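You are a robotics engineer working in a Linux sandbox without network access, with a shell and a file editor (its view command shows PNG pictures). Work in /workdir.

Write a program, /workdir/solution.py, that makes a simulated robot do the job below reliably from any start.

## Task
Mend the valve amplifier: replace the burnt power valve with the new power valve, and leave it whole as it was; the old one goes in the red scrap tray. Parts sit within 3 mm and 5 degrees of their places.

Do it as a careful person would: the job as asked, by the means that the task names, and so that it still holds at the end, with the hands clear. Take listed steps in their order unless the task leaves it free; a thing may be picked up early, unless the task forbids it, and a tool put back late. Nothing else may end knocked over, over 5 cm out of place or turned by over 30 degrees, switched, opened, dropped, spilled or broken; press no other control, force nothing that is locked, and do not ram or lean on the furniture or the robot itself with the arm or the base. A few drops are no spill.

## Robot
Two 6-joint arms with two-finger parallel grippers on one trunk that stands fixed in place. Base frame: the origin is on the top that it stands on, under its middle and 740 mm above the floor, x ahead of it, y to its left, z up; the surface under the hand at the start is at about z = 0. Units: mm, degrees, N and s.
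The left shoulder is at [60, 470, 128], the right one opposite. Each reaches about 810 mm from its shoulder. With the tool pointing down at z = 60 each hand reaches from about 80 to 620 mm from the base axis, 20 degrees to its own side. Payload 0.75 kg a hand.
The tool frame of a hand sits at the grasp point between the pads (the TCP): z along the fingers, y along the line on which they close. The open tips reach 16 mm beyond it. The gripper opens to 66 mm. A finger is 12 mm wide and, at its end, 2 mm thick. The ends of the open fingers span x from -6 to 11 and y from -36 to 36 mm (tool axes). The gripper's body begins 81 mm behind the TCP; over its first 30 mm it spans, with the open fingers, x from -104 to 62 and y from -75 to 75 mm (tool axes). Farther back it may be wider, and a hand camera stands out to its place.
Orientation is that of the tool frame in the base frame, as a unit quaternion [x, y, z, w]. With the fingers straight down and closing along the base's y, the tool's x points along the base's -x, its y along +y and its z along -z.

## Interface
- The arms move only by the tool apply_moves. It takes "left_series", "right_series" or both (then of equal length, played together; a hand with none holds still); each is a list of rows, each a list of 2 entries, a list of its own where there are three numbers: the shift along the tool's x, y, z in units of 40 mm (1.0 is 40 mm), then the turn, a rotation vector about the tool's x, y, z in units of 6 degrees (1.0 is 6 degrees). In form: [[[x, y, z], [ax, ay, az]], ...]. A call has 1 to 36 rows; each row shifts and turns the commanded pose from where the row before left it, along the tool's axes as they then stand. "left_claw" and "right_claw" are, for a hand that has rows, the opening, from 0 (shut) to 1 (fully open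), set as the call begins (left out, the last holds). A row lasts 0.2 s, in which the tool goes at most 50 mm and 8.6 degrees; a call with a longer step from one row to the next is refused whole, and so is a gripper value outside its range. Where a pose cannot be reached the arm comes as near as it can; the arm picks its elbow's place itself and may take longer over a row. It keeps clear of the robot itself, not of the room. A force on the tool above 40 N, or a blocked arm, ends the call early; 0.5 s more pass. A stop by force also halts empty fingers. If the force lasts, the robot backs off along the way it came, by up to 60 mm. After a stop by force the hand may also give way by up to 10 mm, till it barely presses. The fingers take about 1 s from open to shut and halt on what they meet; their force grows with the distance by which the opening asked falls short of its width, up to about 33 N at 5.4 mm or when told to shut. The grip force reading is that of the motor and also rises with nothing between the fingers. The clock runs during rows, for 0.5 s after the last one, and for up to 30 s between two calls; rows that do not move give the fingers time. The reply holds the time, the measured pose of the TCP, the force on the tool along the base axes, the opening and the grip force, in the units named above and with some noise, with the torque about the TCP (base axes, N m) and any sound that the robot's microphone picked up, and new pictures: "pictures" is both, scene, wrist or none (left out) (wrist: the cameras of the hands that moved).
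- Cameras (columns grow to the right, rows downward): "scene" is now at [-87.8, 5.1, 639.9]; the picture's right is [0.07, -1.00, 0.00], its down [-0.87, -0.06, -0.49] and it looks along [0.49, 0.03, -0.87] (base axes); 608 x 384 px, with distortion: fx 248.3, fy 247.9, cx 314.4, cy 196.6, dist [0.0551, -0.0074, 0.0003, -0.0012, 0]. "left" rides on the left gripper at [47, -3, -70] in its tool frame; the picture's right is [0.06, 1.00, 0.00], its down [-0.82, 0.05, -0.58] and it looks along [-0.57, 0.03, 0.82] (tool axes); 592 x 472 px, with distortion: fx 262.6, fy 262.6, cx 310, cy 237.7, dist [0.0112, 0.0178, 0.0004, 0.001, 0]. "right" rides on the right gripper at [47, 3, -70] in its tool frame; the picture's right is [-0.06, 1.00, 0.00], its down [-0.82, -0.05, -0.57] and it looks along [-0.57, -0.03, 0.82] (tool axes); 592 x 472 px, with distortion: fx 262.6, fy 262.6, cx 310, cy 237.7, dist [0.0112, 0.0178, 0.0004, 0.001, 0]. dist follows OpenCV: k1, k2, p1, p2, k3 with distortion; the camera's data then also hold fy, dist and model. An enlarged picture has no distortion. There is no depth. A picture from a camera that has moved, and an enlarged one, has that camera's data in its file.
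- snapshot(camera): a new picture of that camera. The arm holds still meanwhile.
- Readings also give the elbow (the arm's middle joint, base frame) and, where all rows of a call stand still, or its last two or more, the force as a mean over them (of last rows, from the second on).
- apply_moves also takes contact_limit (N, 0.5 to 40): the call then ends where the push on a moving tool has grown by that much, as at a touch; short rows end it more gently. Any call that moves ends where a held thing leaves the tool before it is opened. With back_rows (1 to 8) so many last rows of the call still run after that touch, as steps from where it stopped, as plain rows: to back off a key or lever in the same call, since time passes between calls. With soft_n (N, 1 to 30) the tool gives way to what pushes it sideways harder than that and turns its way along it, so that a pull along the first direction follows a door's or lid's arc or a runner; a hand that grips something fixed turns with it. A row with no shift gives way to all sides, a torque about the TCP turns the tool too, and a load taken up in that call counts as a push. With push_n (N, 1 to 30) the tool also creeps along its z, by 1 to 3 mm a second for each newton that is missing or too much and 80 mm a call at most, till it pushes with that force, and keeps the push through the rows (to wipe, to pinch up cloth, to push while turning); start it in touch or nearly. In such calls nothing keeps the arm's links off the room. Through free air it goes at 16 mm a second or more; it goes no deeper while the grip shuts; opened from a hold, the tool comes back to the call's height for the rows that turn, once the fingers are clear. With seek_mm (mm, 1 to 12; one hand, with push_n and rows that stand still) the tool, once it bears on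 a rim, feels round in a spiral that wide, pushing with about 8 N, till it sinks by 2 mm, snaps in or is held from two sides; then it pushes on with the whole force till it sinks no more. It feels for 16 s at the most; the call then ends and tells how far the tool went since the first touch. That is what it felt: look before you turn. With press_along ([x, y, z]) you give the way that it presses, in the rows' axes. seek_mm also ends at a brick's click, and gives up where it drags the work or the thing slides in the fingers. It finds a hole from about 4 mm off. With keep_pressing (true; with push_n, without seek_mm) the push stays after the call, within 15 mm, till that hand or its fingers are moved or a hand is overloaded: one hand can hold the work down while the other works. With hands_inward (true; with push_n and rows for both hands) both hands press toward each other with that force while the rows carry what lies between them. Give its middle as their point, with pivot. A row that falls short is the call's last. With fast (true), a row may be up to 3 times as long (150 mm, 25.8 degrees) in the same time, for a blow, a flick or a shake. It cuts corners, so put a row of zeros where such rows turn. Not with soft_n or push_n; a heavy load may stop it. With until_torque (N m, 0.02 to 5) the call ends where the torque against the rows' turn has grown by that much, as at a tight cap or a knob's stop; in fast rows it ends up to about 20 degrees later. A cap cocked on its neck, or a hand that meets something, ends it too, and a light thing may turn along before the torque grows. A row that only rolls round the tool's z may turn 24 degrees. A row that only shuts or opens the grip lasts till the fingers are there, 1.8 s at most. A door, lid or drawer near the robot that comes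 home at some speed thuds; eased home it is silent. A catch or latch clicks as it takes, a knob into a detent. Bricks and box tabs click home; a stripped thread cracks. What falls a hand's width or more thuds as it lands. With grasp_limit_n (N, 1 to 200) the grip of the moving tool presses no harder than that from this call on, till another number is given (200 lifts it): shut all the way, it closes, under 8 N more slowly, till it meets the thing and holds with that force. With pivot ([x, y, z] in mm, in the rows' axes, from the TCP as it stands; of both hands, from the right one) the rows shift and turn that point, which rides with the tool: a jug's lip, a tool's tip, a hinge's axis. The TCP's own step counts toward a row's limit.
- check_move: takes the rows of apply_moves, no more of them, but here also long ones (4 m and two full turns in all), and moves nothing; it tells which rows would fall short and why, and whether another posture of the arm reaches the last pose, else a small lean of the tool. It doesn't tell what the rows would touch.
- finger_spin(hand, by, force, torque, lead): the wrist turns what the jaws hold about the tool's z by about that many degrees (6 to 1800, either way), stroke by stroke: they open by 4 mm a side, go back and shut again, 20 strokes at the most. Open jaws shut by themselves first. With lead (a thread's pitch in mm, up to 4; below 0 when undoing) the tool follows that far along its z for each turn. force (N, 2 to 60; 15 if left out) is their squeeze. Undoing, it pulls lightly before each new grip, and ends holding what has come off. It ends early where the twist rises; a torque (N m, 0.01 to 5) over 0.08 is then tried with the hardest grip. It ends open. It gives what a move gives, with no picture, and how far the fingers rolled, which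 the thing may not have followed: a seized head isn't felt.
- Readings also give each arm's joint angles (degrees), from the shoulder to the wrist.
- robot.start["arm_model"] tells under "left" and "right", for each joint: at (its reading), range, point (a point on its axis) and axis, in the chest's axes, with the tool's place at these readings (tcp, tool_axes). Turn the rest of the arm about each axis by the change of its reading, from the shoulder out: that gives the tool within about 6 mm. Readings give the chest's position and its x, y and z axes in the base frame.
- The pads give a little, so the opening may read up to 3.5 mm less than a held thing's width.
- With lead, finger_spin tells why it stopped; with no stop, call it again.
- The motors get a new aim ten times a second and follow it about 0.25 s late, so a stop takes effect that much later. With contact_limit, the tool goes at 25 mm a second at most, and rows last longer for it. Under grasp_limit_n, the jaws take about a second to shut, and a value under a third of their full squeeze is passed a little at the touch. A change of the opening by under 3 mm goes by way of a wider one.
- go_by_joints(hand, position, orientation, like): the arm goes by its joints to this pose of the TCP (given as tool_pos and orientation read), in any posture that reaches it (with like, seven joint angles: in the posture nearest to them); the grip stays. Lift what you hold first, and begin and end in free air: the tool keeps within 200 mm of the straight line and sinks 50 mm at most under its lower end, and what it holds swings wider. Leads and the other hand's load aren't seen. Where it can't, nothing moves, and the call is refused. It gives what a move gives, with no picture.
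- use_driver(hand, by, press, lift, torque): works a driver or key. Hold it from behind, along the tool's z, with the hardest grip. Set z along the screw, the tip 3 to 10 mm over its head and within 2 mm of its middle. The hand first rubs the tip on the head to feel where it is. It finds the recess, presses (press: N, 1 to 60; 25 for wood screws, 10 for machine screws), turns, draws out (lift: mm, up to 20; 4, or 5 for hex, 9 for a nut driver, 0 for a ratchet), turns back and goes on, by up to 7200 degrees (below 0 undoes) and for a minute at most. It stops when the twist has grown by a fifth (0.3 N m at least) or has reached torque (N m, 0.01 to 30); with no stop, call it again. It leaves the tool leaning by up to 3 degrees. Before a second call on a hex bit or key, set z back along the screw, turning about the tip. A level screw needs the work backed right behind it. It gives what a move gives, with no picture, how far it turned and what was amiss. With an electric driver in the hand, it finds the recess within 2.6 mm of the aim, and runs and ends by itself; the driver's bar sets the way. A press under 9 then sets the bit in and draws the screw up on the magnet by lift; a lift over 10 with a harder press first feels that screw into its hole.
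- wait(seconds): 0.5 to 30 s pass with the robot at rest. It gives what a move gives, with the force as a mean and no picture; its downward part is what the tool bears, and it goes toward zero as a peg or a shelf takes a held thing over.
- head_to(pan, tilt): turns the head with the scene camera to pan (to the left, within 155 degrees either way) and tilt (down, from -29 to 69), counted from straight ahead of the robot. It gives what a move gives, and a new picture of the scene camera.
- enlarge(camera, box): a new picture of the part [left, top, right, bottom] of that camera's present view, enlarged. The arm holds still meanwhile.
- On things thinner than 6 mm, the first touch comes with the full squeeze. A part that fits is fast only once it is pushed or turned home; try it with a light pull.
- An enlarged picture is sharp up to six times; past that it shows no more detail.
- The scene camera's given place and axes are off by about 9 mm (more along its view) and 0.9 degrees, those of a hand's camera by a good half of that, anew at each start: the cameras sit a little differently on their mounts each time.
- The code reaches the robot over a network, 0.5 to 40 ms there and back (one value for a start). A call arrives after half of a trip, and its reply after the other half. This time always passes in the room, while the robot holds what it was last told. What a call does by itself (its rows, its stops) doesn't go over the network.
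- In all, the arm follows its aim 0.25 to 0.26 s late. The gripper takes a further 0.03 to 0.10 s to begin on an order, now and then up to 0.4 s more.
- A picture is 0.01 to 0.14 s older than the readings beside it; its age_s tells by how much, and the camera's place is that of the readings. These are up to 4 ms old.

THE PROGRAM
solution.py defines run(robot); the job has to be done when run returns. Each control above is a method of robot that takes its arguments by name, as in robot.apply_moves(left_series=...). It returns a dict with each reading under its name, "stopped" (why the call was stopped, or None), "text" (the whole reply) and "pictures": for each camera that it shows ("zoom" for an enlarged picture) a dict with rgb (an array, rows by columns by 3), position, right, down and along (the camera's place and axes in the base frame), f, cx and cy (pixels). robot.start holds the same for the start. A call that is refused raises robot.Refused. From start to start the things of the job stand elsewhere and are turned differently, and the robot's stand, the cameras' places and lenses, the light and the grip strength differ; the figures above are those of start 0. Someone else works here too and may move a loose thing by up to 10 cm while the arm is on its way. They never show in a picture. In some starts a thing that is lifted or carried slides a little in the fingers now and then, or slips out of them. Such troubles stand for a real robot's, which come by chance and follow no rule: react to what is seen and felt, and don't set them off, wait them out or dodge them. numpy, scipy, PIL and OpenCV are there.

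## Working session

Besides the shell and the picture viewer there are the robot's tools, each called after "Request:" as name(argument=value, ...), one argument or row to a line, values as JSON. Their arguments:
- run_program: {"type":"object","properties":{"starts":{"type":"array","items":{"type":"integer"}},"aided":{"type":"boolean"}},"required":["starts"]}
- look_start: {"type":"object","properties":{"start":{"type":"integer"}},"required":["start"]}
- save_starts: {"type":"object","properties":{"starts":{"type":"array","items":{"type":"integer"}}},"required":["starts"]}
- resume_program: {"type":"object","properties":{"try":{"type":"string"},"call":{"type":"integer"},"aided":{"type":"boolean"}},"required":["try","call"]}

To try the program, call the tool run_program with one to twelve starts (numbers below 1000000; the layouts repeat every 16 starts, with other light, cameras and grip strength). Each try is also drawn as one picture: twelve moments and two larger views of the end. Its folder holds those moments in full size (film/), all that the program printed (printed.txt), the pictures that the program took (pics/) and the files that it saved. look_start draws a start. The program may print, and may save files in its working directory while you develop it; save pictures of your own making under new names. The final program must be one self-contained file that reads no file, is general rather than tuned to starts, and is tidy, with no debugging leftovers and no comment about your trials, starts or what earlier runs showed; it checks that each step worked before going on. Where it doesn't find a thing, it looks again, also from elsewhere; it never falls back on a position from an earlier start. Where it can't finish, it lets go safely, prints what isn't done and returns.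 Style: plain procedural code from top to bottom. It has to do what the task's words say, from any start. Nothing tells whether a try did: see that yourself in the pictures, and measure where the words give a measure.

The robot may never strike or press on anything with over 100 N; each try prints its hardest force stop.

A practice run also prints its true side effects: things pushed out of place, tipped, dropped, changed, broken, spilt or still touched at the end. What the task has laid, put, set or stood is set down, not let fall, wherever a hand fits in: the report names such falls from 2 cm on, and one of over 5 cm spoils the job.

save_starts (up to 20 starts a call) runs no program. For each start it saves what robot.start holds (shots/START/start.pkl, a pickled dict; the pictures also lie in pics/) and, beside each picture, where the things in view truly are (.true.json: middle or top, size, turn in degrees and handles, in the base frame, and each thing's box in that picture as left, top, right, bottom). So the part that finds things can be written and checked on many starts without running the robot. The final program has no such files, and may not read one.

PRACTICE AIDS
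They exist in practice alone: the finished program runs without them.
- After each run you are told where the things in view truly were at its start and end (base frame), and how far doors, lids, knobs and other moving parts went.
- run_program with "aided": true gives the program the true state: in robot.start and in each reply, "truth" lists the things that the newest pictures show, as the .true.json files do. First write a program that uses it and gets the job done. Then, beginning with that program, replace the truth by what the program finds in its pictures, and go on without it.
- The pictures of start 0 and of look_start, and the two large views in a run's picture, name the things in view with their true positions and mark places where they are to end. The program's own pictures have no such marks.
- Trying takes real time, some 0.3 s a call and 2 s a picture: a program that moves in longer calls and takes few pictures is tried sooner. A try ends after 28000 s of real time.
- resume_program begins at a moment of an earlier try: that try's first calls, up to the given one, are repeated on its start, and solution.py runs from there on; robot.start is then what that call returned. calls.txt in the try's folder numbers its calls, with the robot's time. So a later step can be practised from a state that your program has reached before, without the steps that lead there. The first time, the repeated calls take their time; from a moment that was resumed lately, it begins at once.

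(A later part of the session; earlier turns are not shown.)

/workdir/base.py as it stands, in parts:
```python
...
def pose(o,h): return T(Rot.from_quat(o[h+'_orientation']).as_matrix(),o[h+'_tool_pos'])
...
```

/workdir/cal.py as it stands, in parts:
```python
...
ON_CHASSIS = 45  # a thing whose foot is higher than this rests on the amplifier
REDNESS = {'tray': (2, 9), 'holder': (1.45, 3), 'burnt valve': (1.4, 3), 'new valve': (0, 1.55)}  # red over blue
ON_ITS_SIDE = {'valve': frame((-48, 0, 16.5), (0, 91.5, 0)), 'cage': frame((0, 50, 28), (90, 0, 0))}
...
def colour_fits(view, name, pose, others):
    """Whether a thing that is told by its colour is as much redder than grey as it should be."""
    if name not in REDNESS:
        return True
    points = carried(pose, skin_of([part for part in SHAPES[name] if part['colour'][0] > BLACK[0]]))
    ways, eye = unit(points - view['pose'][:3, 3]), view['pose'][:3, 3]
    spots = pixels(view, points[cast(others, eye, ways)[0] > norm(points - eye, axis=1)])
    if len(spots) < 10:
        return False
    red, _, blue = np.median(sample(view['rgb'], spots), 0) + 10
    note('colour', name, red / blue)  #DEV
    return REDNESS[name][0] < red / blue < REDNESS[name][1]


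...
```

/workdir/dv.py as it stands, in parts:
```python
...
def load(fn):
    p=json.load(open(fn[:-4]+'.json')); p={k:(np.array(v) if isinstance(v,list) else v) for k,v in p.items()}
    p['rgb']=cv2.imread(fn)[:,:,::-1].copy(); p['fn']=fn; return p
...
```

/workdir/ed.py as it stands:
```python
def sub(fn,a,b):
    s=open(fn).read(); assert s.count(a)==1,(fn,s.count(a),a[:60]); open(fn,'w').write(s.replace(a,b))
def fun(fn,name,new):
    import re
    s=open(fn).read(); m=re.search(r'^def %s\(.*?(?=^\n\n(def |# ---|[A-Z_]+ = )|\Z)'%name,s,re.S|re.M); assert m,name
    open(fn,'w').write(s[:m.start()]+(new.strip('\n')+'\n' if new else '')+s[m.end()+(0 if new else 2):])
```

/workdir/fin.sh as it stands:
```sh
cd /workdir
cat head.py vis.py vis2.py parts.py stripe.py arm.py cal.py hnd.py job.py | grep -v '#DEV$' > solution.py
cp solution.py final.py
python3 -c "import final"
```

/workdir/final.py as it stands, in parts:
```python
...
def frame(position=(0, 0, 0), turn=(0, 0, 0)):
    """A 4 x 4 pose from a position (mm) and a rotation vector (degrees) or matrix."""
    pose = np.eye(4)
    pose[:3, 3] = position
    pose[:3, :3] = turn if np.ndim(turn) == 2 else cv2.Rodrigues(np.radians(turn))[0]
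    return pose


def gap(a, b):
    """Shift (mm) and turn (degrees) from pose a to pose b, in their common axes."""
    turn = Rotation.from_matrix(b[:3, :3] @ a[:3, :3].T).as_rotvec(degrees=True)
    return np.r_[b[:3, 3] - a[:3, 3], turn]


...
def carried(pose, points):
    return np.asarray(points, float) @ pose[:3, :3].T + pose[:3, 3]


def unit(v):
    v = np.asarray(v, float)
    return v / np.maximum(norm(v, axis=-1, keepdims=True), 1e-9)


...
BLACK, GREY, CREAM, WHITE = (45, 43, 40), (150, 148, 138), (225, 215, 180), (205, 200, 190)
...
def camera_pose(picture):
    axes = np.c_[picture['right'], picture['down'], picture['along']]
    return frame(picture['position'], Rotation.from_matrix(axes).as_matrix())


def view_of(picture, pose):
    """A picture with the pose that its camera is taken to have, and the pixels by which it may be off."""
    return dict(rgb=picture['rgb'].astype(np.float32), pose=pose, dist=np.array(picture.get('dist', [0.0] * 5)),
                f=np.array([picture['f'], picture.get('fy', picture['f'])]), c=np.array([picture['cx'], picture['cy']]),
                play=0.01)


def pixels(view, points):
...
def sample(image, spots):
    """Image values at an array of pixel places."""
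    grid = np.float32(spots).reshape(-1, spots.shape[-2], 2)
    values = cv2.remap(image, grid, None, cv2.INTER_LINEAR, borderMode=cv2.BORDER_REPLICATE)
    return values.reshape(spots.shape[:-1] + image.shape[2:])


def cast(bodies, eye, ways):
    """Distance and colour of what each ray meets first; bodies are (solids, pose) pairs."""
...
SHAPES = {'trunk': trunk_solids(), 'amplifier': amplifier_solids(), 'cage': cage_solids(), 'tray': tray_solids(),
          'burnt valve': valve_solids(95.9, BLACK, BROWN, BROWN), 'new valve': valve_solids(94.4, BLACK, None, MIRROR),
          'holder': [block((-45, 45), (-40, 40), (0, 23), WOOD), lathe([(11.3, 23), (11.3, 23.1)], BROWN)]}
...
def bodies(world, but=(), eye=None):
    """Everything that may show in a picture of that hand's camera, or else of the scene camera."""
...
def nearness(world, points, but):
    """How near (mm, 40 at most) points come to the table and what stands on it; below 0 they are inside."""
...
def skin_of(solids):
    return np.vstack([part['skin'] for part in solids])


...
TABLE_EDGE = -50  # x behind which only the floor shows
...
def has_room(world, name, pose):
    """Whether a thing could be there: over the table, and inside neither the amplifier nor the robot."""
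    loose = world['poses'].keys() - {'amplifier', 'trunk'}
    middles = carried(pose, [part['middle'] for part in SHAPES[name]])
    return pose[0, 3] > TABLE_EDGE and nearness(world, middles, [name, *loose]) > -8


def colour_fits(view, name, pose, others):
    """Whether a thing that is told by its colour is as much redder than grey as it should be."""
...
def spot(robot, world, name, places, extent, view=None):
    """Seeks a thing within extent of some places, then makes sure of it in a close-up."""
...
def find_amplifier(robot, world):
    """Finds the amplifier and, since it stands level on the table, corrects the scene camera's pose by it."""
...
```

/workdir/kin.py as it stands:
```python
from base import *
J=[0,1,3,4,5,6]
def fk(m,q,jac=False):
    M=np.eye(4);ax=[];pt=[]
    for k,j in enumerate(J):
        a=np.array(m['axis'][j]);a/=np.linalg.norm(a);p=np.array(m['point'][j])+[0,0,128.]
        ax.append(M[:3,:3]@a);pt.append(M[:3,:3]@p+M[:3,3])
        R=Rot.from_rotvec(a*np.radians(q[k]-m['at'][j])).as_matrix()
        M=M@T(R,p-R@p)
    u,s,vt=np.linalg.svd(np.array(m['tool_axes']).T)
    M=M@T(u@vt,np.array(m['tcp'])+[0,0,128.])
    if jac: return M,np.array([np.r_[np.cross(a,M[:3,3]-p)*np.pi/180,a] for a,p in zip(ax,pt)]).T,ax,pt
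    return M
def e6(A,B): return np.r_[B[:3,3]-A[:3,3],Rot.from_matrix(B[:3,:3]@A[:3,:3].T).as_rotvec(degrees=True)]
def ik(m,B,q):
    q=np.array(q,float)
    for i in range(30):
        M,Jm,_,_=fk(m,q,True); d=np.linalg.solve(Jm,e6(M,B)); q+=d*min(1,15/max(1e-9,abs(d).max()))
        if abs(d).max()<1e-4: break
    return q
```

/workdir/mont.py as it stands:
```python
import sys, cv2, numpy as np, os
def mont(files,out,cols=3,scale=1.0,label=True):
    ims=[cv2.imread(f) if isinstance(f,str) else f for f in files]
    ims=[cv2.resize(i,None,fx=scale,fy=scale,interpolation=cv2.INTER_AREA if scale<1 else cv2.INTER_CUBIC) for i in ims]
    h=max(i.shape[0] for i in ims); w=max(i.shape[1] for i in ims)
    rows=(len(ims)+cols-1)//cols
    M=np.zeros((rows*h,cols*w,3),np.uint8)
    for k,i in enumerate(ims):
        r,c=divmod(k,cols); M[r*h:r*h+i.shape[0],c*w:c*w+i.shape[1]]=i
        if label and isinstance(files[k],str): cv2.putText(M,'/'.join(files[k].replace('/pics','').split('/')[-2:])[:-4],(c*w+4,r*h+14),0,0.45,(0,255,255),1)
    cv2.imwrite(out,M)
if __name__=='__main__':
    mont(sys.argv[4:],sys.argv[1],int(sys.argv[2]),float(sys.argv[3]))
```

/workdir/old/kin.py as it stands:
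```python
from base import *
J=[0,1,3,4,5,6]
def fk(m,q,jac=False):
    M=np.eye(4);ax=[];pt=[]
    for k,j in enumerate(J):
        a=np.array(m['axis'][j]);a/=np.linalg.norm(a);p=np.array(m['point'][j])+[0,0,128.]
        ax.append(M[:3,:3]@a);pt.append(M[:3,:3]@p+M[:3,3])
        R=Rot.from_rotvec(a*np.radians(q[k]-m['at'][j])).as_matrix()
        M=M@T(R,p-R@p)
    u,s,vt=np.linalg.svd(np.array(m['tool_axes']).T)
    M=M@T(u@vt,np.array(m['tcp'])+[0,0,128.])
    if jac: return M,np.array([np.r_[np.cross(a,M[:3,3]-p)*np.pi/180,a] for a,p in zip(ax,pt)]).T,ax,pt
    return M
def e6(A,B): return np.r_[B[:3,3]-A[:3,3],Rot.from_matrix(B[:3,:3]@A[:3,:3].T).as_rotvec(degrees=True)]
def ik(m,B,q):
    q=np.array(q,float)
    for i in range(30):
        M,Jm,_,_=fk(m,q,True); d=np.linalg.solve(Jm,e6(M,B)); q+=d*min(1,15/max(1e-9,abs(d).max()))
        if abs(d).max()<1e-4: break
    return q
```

```bash
cd /workdir; python3 - <<'E'
from ed import *
fun('cal.py','has_room','''def has_room(world, name, pose):
    """Whether a thing could be there: over the table, no part of it in the amplifier, its middle not in the robot."""
    loose = [name, *world['poses'].keys() - {'amplifier', 'trunk'}]
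    middles = carried(pose, [part['middle'] for part in SHAPES[name]])
    least = min(nearness(world, middles, [*loose, 'trunk']), nearness(world, middles.mean(0)[None], loose))
    return pose[0, 3] > TABLE_EDGE and least > -8
''')
E
sh fin.sh
cat > t20.py <<'E'
from dv import load,glob
import sys
import final as F
from final import *
np.set_printoptions(precision=1,suppress=True)
d='runs/021_start57/pics/'
class R:
    def __init__(s,names): s.n=list(names)
    def head_to(s,**k): return {'pictures':{'scene':load(d+s.n.pop(0)+'.png')}}
    def enlarge(s,**k): return {'pictures':{'zoom':load(d+s.n.pop(0)+'.png')}}
w={'hands':[],'poses':{'trunk':frame()},'head fault':frame(),'stripe':0}
find_amplifier(R(['014_scene','015_zoom']),w)
w['poses']['trunk']=frame(w['poses']['amplifier'][:3,3]-(236,-8,0))
fs=[f for f in sorted(glob.glob(d+'*_zoom.png')) if 41<=int(f.split('/')[-1][:3])<=75]
for name in sys.argv[1].split(','):
  for f in fs:
    p=load(f);v=view_of(p,camera_pose(p)@w['head fault'])
    way=v['pose'][:3,:3]@np.r_[((304,192)-v['c'])/v['f'],1];c=v['pose'][:3,3]-way*v['pose'][2,3]/way[2]
    if c[0]>260: continue
    F.scene_view=lambda *a:v
    w2=dict(w,poses={k:x for k,x in w['poses'].items()})
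    if spot(None,w2,name,[c],105,v): print(name,f[-12:-9],c[:2],gap(frame(),w2['poses'][name]),flush=True)
E
(timeout 560 python3 t20.py tray,holder,cage > /tmp/a.txt & timeout 560 python3 t20.py 'new valve,burnt valve' > /tmp/b.txt; wait); cat /tmp/a.txt /tmp/b.txt
```

```text
tray 041 [ 48.2 285.2] [ 66.4 276.1  -0.   -0.    0.   71.3]
tray 044 [141.7 210.8] [ 66.3 276.1  -0.   -0.    0.   71.3]
tray 045 [ 48.2 284. ] [ 66.4 276.   -0.   -0.    0.   71.3]
tray 049 [140.9 347.1] [ 66.4 276.1  -0.   -0.    0.   71.3]
tray 052 [ -7.8 223. ] [ 66.4 275.9  -0.1  -0.    0.1  71.3]
tray 053 [ 48.2 284. ] [ 66.4 275.9  -0.   -0.    0.   71.3]
tray 057 [ -7.5 334.2] [ 66.3 275.9  -0.1   0.    0.1  71.3]
tray 075 [ 60.7 289.2] [ 66.3 276.9  -0.1   0.    0.1  71.3]
holder 043 [ 143.1 -211.7] [  75.9 -282.8   -0.    -0.     0.    88.9]
holder 048 [ 141.7 -303.8] [  75.9 -282.8   -0.    -0.     0.    89. ]
holder 050 [  -7.3 -224.3] [  75.8 -282.7   -0.    -0.     0.    89. ]
holder 055 [  -7.3 -294. ] [  75.9 -282.8   -0.    -0.    -0.    88.9]
burnt valve 041 [ 48.2 285.2] [117.  290.4  16.5  82.1  61.9 -80. ]
burnt valve 045 [ 48.2 284. ] [117.  290.2  16.4  82.1  61.9 -79.9]
burnt valve 053 [ 48.2 284. ] [117.  290.2  16.4  82.1  61.9 -79.9]
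```

```bash
cd /workdir; cat > t21.py <<'E'
from dv import load,glob
import sys,re,os
import final as F
from final import *
from multiprocessing import Pool
np.set_printoptions(precision=1,suppress=True)
SV=F.scene_view
def job(d):
    fs=sorted(glob.glob(d+'/pics/*_zoom.png')); sc=sorted(glob.glob(d+'/pics/*_scene.png'))
    class R:
        def head_to(s,**k): return {'pictures':{'scene':load(sc[1])}}
        def enlarge(s,**k): return {'pictures':{'zoom':load(fs[0])}}
    F.scene_view=SV
    w={'hands':[],'poses':{'trunk':frame()},'head fault':frame(),'stripe':0}
    find_amplifier(R(),w)
    p=load(fs[1]);v=view_of(p,camera_pose(p)@w['head fault'])
    way=v['pose'][:3,:3]@np.r_[((304,192)-v['c'])/v['f'],1];c=v['pose'][:3,3]-way*v['pose'][2,3]/way[2]
    F.scene_view=lambda *a:v
    if not spot(None,w,'tray',[c],105,v): return d,'no tray'
    out=[]
    S=F.search
    def s2(*a):
        r=S(*a); out.append((name[0],round(float(r[1][0]),2),bool(colour_fits(v,name,r[0],a[0][0][2])))); return r
    F.search=s2
    hits=[]
    for name in ('burnt valve','new valve'):
        for pl,ex in ((carried(w['poses']['tray'],(0,0,4)),55),(w['poses']['tray'][:3,3],110)):
            w2=dict(w,poses=dict(w['poses']))
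            if spot(None,w2,name,[pl],ex,v): hits.append((name,ex,gap(w['poses']['tray'],w2['poses'][name])[:3]))
    F.search=S
    return d[-7:],out,hits
for r in Pool(2).imap(job,sorted(glob.glob('runs/021*')+glob.glob('runs/017*'))): print(*r,flush=True)
E
timeout 570 python3 t21.py
```

```text
start42 [('n', 0.49, False)] []
start43 [('b', 0.49, False), ('b', 0.39, False)] []
start44 [('b', 0.48, True), ('b', 0.54, False)] []
start45 [('b', 0.53, True), ('b', 0.47, True)] [('burnt valve', 55, array([-50.9,  17.9,  20.6]))]
start46 [('b', 0.42, False), ('b', 0.41, False), ('n', 0.4, False), ('n', 0.53, False)] []
start47 [('b', 0.47, True), ('n', 0.46, False)] []
start48 [('n', 0.51, False)] []
start49 [('b', 0.42, True)] []
start50 [('b', 0.38, True), ('b', 0.53, False), ('b', 0.41, False)] []
start51 [('b', 0.47, True), ('b', 0.47, True)] []
start52 [('b', 0.47, True)] []
start53 [('b', 0.44, True), ('b', 0.43, True), ('n', 0.39, False), ('n', 0.32, False)] []
start54 [('b', 0.44, True), ('b', 0.45, True)] []
start55 [('b', 0.41, True)] []
start56 [('b', 0.52, True)] []
start57 [('b', 0.48, True)] []
start58 [('b', 0.4, True), ('n', 0.44, False)] []
start59 [('b', 0.49, True)] []
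start60 [('b', 0.46, False)] []
start61 [('b', 0.48, True), ('b', 0.48, True), ('n', 0.48, False), ('n', 0.47, True)] []
```

```bash
cd /workdir; cat > t22.py <<'E'
from dv import load,glob
import sys,re,os
import final as F
from final import *
from multiprocessing import Pool
np.set_printoptions(precision=1,suppress=True)
SV=F.scene_view
def job(d):
    fs=sorted(glob.glob(d+'/pics/*_zoom.png')); sc=sorted(glob.glob(d+'/pics/*_scene.png'))
    class R:
        def head_to(s,**k): return {'pictures':{'scene':load(sc[1])}}
        def enlarge(s,**k): return {'pictures':{'zoom':load(fs[0])}}
    F.scene_view=SV
    w={'hands':[],'poses':{'trunk':frame()},'head fault':frame(),'stripe':0}
    find_amplifier(R(),w)
    def V(f):
        p=load(f);v=view_of(p,camera_pose(p)@w['head fault'])
        way=v['pose'][:3,:3]@np.r_[((304,192)-v['c'])/v['f'],1];return v,v['pose'][:3,3]-way*v['pose'][2,3]/way[2]
    v,c=V(fs[1])
    F.scene_view=lambda *a:v
    if not spot(None,w,'tray',[c],105,v): return d,'no tray'
    near=[V(f)[0] for f in fs if norm((V(f)[1]-w['poses']['tray'][:3,3])[:2])<45]
    out=[]
    S=F.search
    def s2(*a):
        r=S(*a); out.append((round(float(r[1][0]),2),bool(colour_fits(near[-1],name,r[0],a[0][0][2])))); return r
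    F.search=s2; name='burnt valve'; F.scene_view=lambda *a:near[-1]
    ok=spot(None,w,name,[carried(w['poses']['tray'],(0,0,4))],55,near[-2]) if len(near)>1 else None
    F.search=S
    return d[-2:],ok,out
for r in Pool(2).imap(job,sorted(glob.glob('runs/021*')+glob.glob('runs/01[67]*'))): print(*r,end=' | ',flush=True)
E
timeout 570 python3 t22.py; echo; cat runs/01[0-59]*/out.txt | grep "close .* valve" | sed -E 's/^[0-9]+ close //' | tr -s ' ' | awk '{v=$3; gsub(/[\[\]]/,"",v); if (v<0.8) print}' | sort | cut -c1-110 | head -50
```

```text
34 True [(0.72, True)] | 35 True [(0.67, True)] | 36 False [(0.46, True)] | 37 True [(0.78, True)] | 38 True [(0.73, True)] | 39 True [(0.81, True)] | 40 True [(0.81, True)] | runs/016_start41 no tray | 42 True [(0.87, True)] | 43 True [(0.83, True)] | 44 True [(0.76, True)] | 45 True [(0.87, True)] | 46 True [(0.45, True), (0.8, True)] | 47 False [(0.45, True)] | 48 True [(0.87, True)] | 49 True [(0.56, True)] | 50 True [(0.77, True)] | 51 True [(0.68, True)] | 52 True [(0.74, True)] | 53 True [(0.85, True)] | 54 True [(0.83, True)] | 55 True [(0.73, True)] | 56 True [(0.83, True)] | 57 False [] | 58 True [(0.95, True)] | 59 True [(0.84, True)] | 60 True [(0.85, True)] | 61 True [(0.84, True)] | 
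burnt valve [0.21] [ 419.24 -367.15 -0. ] ('T', [245, -26, 98], -167, 0)
burnt valve [0.21] [249.1 -80.19 62. ] ('T', [245, -26, 98], -167, 0)
burnt valve [0.22] [ 500.41 -310. -0. ] ('T', [245, -26, 98], -167, 0)
burnt valve [0.22] [ 94.33 218.04 4.05] ('T', [75, 248, 19], -130, 92)
burnt valve [0.23] [ 500.32 -311.14 0.01] ('T', [245, -26, 98], -167, 0)
burnt valve [0.23] [206.39 -85.03 62. ] ('T', [245, -26, 98], -167, 0)
burnt valve [0.24] [ 419.42 -367.06 -0.01] ('T', [245, -26, 98], -167, 0)
burnt valve [0.25] [ 193.53 -294.91 16.51] ('T', [245, -26, 98], -167, 0)
burnt valve [0.25] [ 411.51 -361.29 -0. ] ('T', [245, -26, 98], -167, 0)
burnt valve [0.25] [ 445.18 -383.28 0.01] ('T', [245, -26, 98], -167, 0)
burnt valve [0.25] [ 500.33 -311.16 0.01] ('T', [245, -26, 98], -167, 0)
burnt valve [0.26] [ 403.54 -394.53 16.51] ('T', [245, -26, 98], -167, 0)
burnt valve [0.26] [ 435.62 -377.71 -0.01] ('T', [245, -26, 98], -167, 0)
burnt valve [0.26] [ 436.47 -379.41 -0. ] ('T', [245, -26, 98], -167, 0)
burnt valve [0.26] [208.93 -85.58 61.99] ('T', [245, -26, 98], -167, 0)
burnt valve [0.26] [236.56 -79.88 62. ] ('T', [245, -26, 98], -167, 0)
burnt valve [0.26] [275.46 -37.39 62. ] ('T', [245, -26, 98], -167, 0)
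burnt valve [0.27] [ 504.43 -311.47 -0.01] ('T', [245, -26, 98], -167, 0)
burnt valve [0.27] [194.61 -89.72 78.69] ('T', [245, -26, 98], -167, 0)
burnt valve [0.27] [356.95 470.47 16.54] ('T', [245, -26, 98], -167, 0)
burnt valve [0.28] [ 499.94 -311.13 -0.01] ('T', [245, -26, 98], -167, 0)
burnt valve [0.28] [ 502.89 -311.88 -0. ] ('T', [245, -26, 98], -167, 0)
burnt valve [0.28] [275.37 -37.38 62. ] ('T', [245, -26, 98], -167, 0)
burnt valve [0.28] [348.75 -19.09 62. ] ('T', [245, -26, 98], -167, 0)
burnt valve [0.29] [ 39.43 257.26 4.01] ('T', [60, 257, 19], 162, 92)
burnt valve [0.29] [ 500.23 -311.2 0.01] ('T', [245, -26, 98], -167, 0)
burnt valve [0.29] [ 500.43 -311.17 -0.01] ('T', [245, -26, 98], -167, 0)
burnt valve [0.29] [ 523.39 -457.68 0.01] ('T', [245, -26, 98], -167, 0)
burnt valve [0.29] [349.01 -9.5 62. ] ('T', [245, -26, 98], -167, 0)
burnt valve [0.31] [ 402.02 -410.92 16.71] ('T', [245, -26, 98], -167, 0)
burnt valve [0.31] [ 412.46 -363.58 -0.01] ('T', [245, -26, 98], -167, 0)
burnt valve [0.31] [ 418.4 -367.75 -0.01] ('T', [245, -26, 98], -167, 0)
burnt valve [0.31] [ 499.93 -311.17 -0.01] ('T', [245, -26, 98], -167, 0)
burnt valve [0.31] [ 83.43 274.95 20.51] ('T', [245, -26, 98], -167, 0)
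burnt valve [0.31] [194.69 -89.79 78.69] ('T', [245, -26, 98], -167, 0)
burnt valve [0.31] [432.31 335.49 16.63] ('T', [245, -26, 98], -167, 0)
burnt valve [0.32] [ 401. -413.19 16.52] ('T', [245, -26, 98], -167, 0)
burnt valve [0.32] [ 425.16 -357.28 16.53] ('T', [245, -26, 98], -167, 0)
burnt valve [0.32] [151.75 183.1 16.53] ('T', [245, -26, 98], -167, 0)
burnt valve [0.32] [194.76 -89.58 78.69] ('T', [245, -26, 98], -167, 0)
burnt valve [0.32] [349.66 -9.41 62. ] ('T', [245, -26, 98], -167, 0)
burnt valve [0.32] [356.89 354.32 16.41] ('T', [245, -26, 98], -167, 0)
burnt valve [0.33] [ 140.33 -129.53 61.99] ('T', [245, -26, 98], -167, 0)
burnt valve [0.33] [ 170.56 -271.22 22.87] ('T', [245, -26, 98], -167, 0)
burnt valve [0.33] [ 402.43 -413.89 16.72] ('T', [245, -26, 98], -167, 0)
burnt valve [0.33] [ 430.23 -362.18 16.49] ('T', [245, -26, 98], -167, 0)
burnt valve [0.33] [ 464.65 -300.54 16.42] ('T', [245, -26, 98], -167, 0)
burnt valve [0.33] [ 566.5 -367.37 16.56] ('T', [245, -26, 98], -167, 0)
burnt valve [0.33] [263.5 -20.16 58. ] ('T', [245, -26, 98], -167, 0)
burnt valve [0.33] [280.08 -54.95 -0. ] ('T', [245, -26, 98], -167, 0)
```

```bash
cd /workdir; cat > t23.py <<'E'
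from dv import load,glob
import sys,re,os
import final as F
from final import *
from multiprocessing import Pool
np.set_printoptions(precision=1,suppress=True)
SV=F.scene_view
def col(view,name,pose,others):
    points = carried(pose, skin_of([part for part in SHAPES[name] if part['colour'][0] > BLACK[0]]))
    ways, eye = unit(points - view['pose'][:3, 3]), view['pose'][:3, 3]
    spots = pixels(view, points[cast(others, eye, ways)[0] > norm(points - eye, axis=1)])
    r,g,b=np.median(sample(view['rgb'], spots), 0) + 10
    return '%.2f/%.2f'%(r/b,r/g)
def job(d):
    fs=sorted(glob.glob(d+'/pics/*_zoom.png')); sc=sorted(glob.glob(d+'/pics/*_scene.png'))
    class R:
        def head_to(s,**k): return {'pictures':{'scene':load(sc[1])}}
        def enlarge(s,**k): return {'pictures':{'zoom':load(fs[0])}}
    F.scene_view=SV
    w={'hands':[],'poses':{'trunk':frame()},'head fault':frame(),'stripe':0}
    find_amplifier(R(),w)
    def V(f):
        p=load(f);v=view_of(p,camera_pose(p)@w['head fault']);v['fn']=f
        way=v['pose'][:3,:3]@np.r_[((304,192)-v['c'])/v['f'],1];return v,v['pose'][:3,3]-way*v['pose'][2,3]/way[2]
    v,c=V(fs[1])
    F.scene_view=lambda *a:v
    if not spot(None,w,'tray',[c],105,v): return d,'no tray'
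    near=[V(f)[0] for f in fs if norm((V(f)[1]-w['poses']['tray'][:3,3])[:2])<70]
    out=['tray',col(v,'tray',w['poses']['tray'],bodies(w,['tray']))]
    S=F.search
    def s2(*a):
        r=S(*a); out.append('%.2f:'%r[1][0]+col(a[0][0][0],name,r[0],a[0][0][2])); return r
    F.search=s2; name='burnt valve'
    for t,u in (('empty',v),('full',near[-1])):
        out.append(t);F.scene_view=lambda *a:u
        spot(None,dict(w,poses=dict(w['poses'])),name,[carried(w['poses']['tray'],(0,0,4))],55,u)
    F.search=S
    return d[-2:],*out,u['fn'][-12:-9]
for r in Pool(2).imap(job,sorted(glob.glob('runs/021*')+glob.glob('runs/01[67]*'))): print(*r,flush=True)
E
timeout 570 python3 t23.py
```

```text
34 tray 2.76/2.33 empty 0.38:2.52/2.19 0.44:1.34/1.21 full 0.73:1.88/1.43 131
35 tray 3.06/2.50 empty 0.47:2.88/2.32 full 0.67:1.80/1.28 144
36 tray 2.79/2.43 empty 0.44:2.83/2.41 full 0.66:1.79/1.40 125
37 tray 2.70/2.39 empty full 0.72:1.60/1.26 122
38 tray 2.62/2.32 empty full 0.73:1.63/1.23 143
39 tray 2.87/2.41 empty 0.46:2.90/2.43 full 0.81:2.02/1.45 116
40 tray 3.05/2.43 empty full 0.81:2.12/1.57 125
runs/016_start41 no tray
42 tray 2.96/2.42 empty full 0.86:1.96/1.36 116
43 tray 2.99/2.50 empty 0.49:3.10/2.58 full 0.85:2.00/1.45 130
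44 tray 2.75/2.31 empty 0.48:2.72/2.30 full 0.76:1.97/1.38 115
45 tray 2.49/2.35 empty 0.53:2.33/2.20 full 0.87:1.66/1.32 196
46 tray 3.14/2.57 empty 0.42:3.02/2.45 full 0.81:1.86/1.30 118
47 tray 2.76/2.47 empty 0.47:2.41/2.17 full 0.69:1.68/1.32 116
48 tray 3.10/2.53 empty full 0.87:1.78/1.25 127
49 tray 2.58/2.31 empty full 345
50 tray 2.71/2.34 empty 0.38:2.35/2.03 0.53:1.18/1.09 full 0.77:1.84/1.43 114
51 tray 2.97/2.43 empty 0.47:3.00/2.44 full 0.67:1.76/1.24 115
52 tray 2.84/2.46 empty 0.47:2.78/2.38 full 0.74:1.82/1.41 118
53 tray 2.48/2.25 empty 0.44:2.48/2.26 full 0.84:1.61/1.23 145
54 tray 2.69/2.35 empty 0.44:2.78/2.47 full 0.83:1.74/1.28 124
55 tray 2.38/2.21 empty 0.41:2.05/1.96 full 0.73:1.70/1.42 118
56 tray 2.51/2.24 empty 0.52:2.59/2.30 full 0.83:1.67/1.37 118
57 tray 2.80/2.35 empty full 451
58 tray 2.85/2.40 empty 0.40:2.95/2.47 full 0.95:1.96/1.36 132
59 tray 2.71/2.35 empty 0.49:2.67/2.29 full 0.84:1.91/1.42 120
60 tray 2.88/2.37 empty full 0.85:2.07/1.41 120
61 tray 2.67/2.36 empty 0.48:2.31/2.10 full 0.82:1.80/1.35 119
```

```bash
cd /workdir; python3 - <<'E'
from ed import *
sub('cal.py',"red, _, blue = np.median","red, green, blue = np.median")
sub('cal.py',"    return REDNESS[name][0] < red / blue < REDNESS[name][1]\n","    return REDNESS[name][0] < red / blue < REDNESS[name][1] and (red / green > 1.8) == (name == 'tray')\n")
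sub('cal.py',"'tray': (2, 9)","'tray': (1.8, 9)")
sub('cal.py','"""Whether a thing that is told by its colour is as much redder than grey as it should be."""','"""Whether a thing that is told by its colour is as reddish as it should be; only the tray is bright red."""')
E
sh fin.sh; python3 - <<'E'
import cv2,numpy as np,glob
fs=sorted(glob.glob('/workdir/runs/016_start41/pics/*_zoom.png'))[:6];print([f[-12:-9] for f in fs])
ims=[cv2.resize(cv2.imread(f),(304,192)) for f in fs]
cv2.imwrite('/workdir/v/s41.png',np.vstack([np.hstack(ims[:3]),np.hstack(ims[3:])]))
E
```

```text
['015', '040', '042', '043', '045', '048']
```

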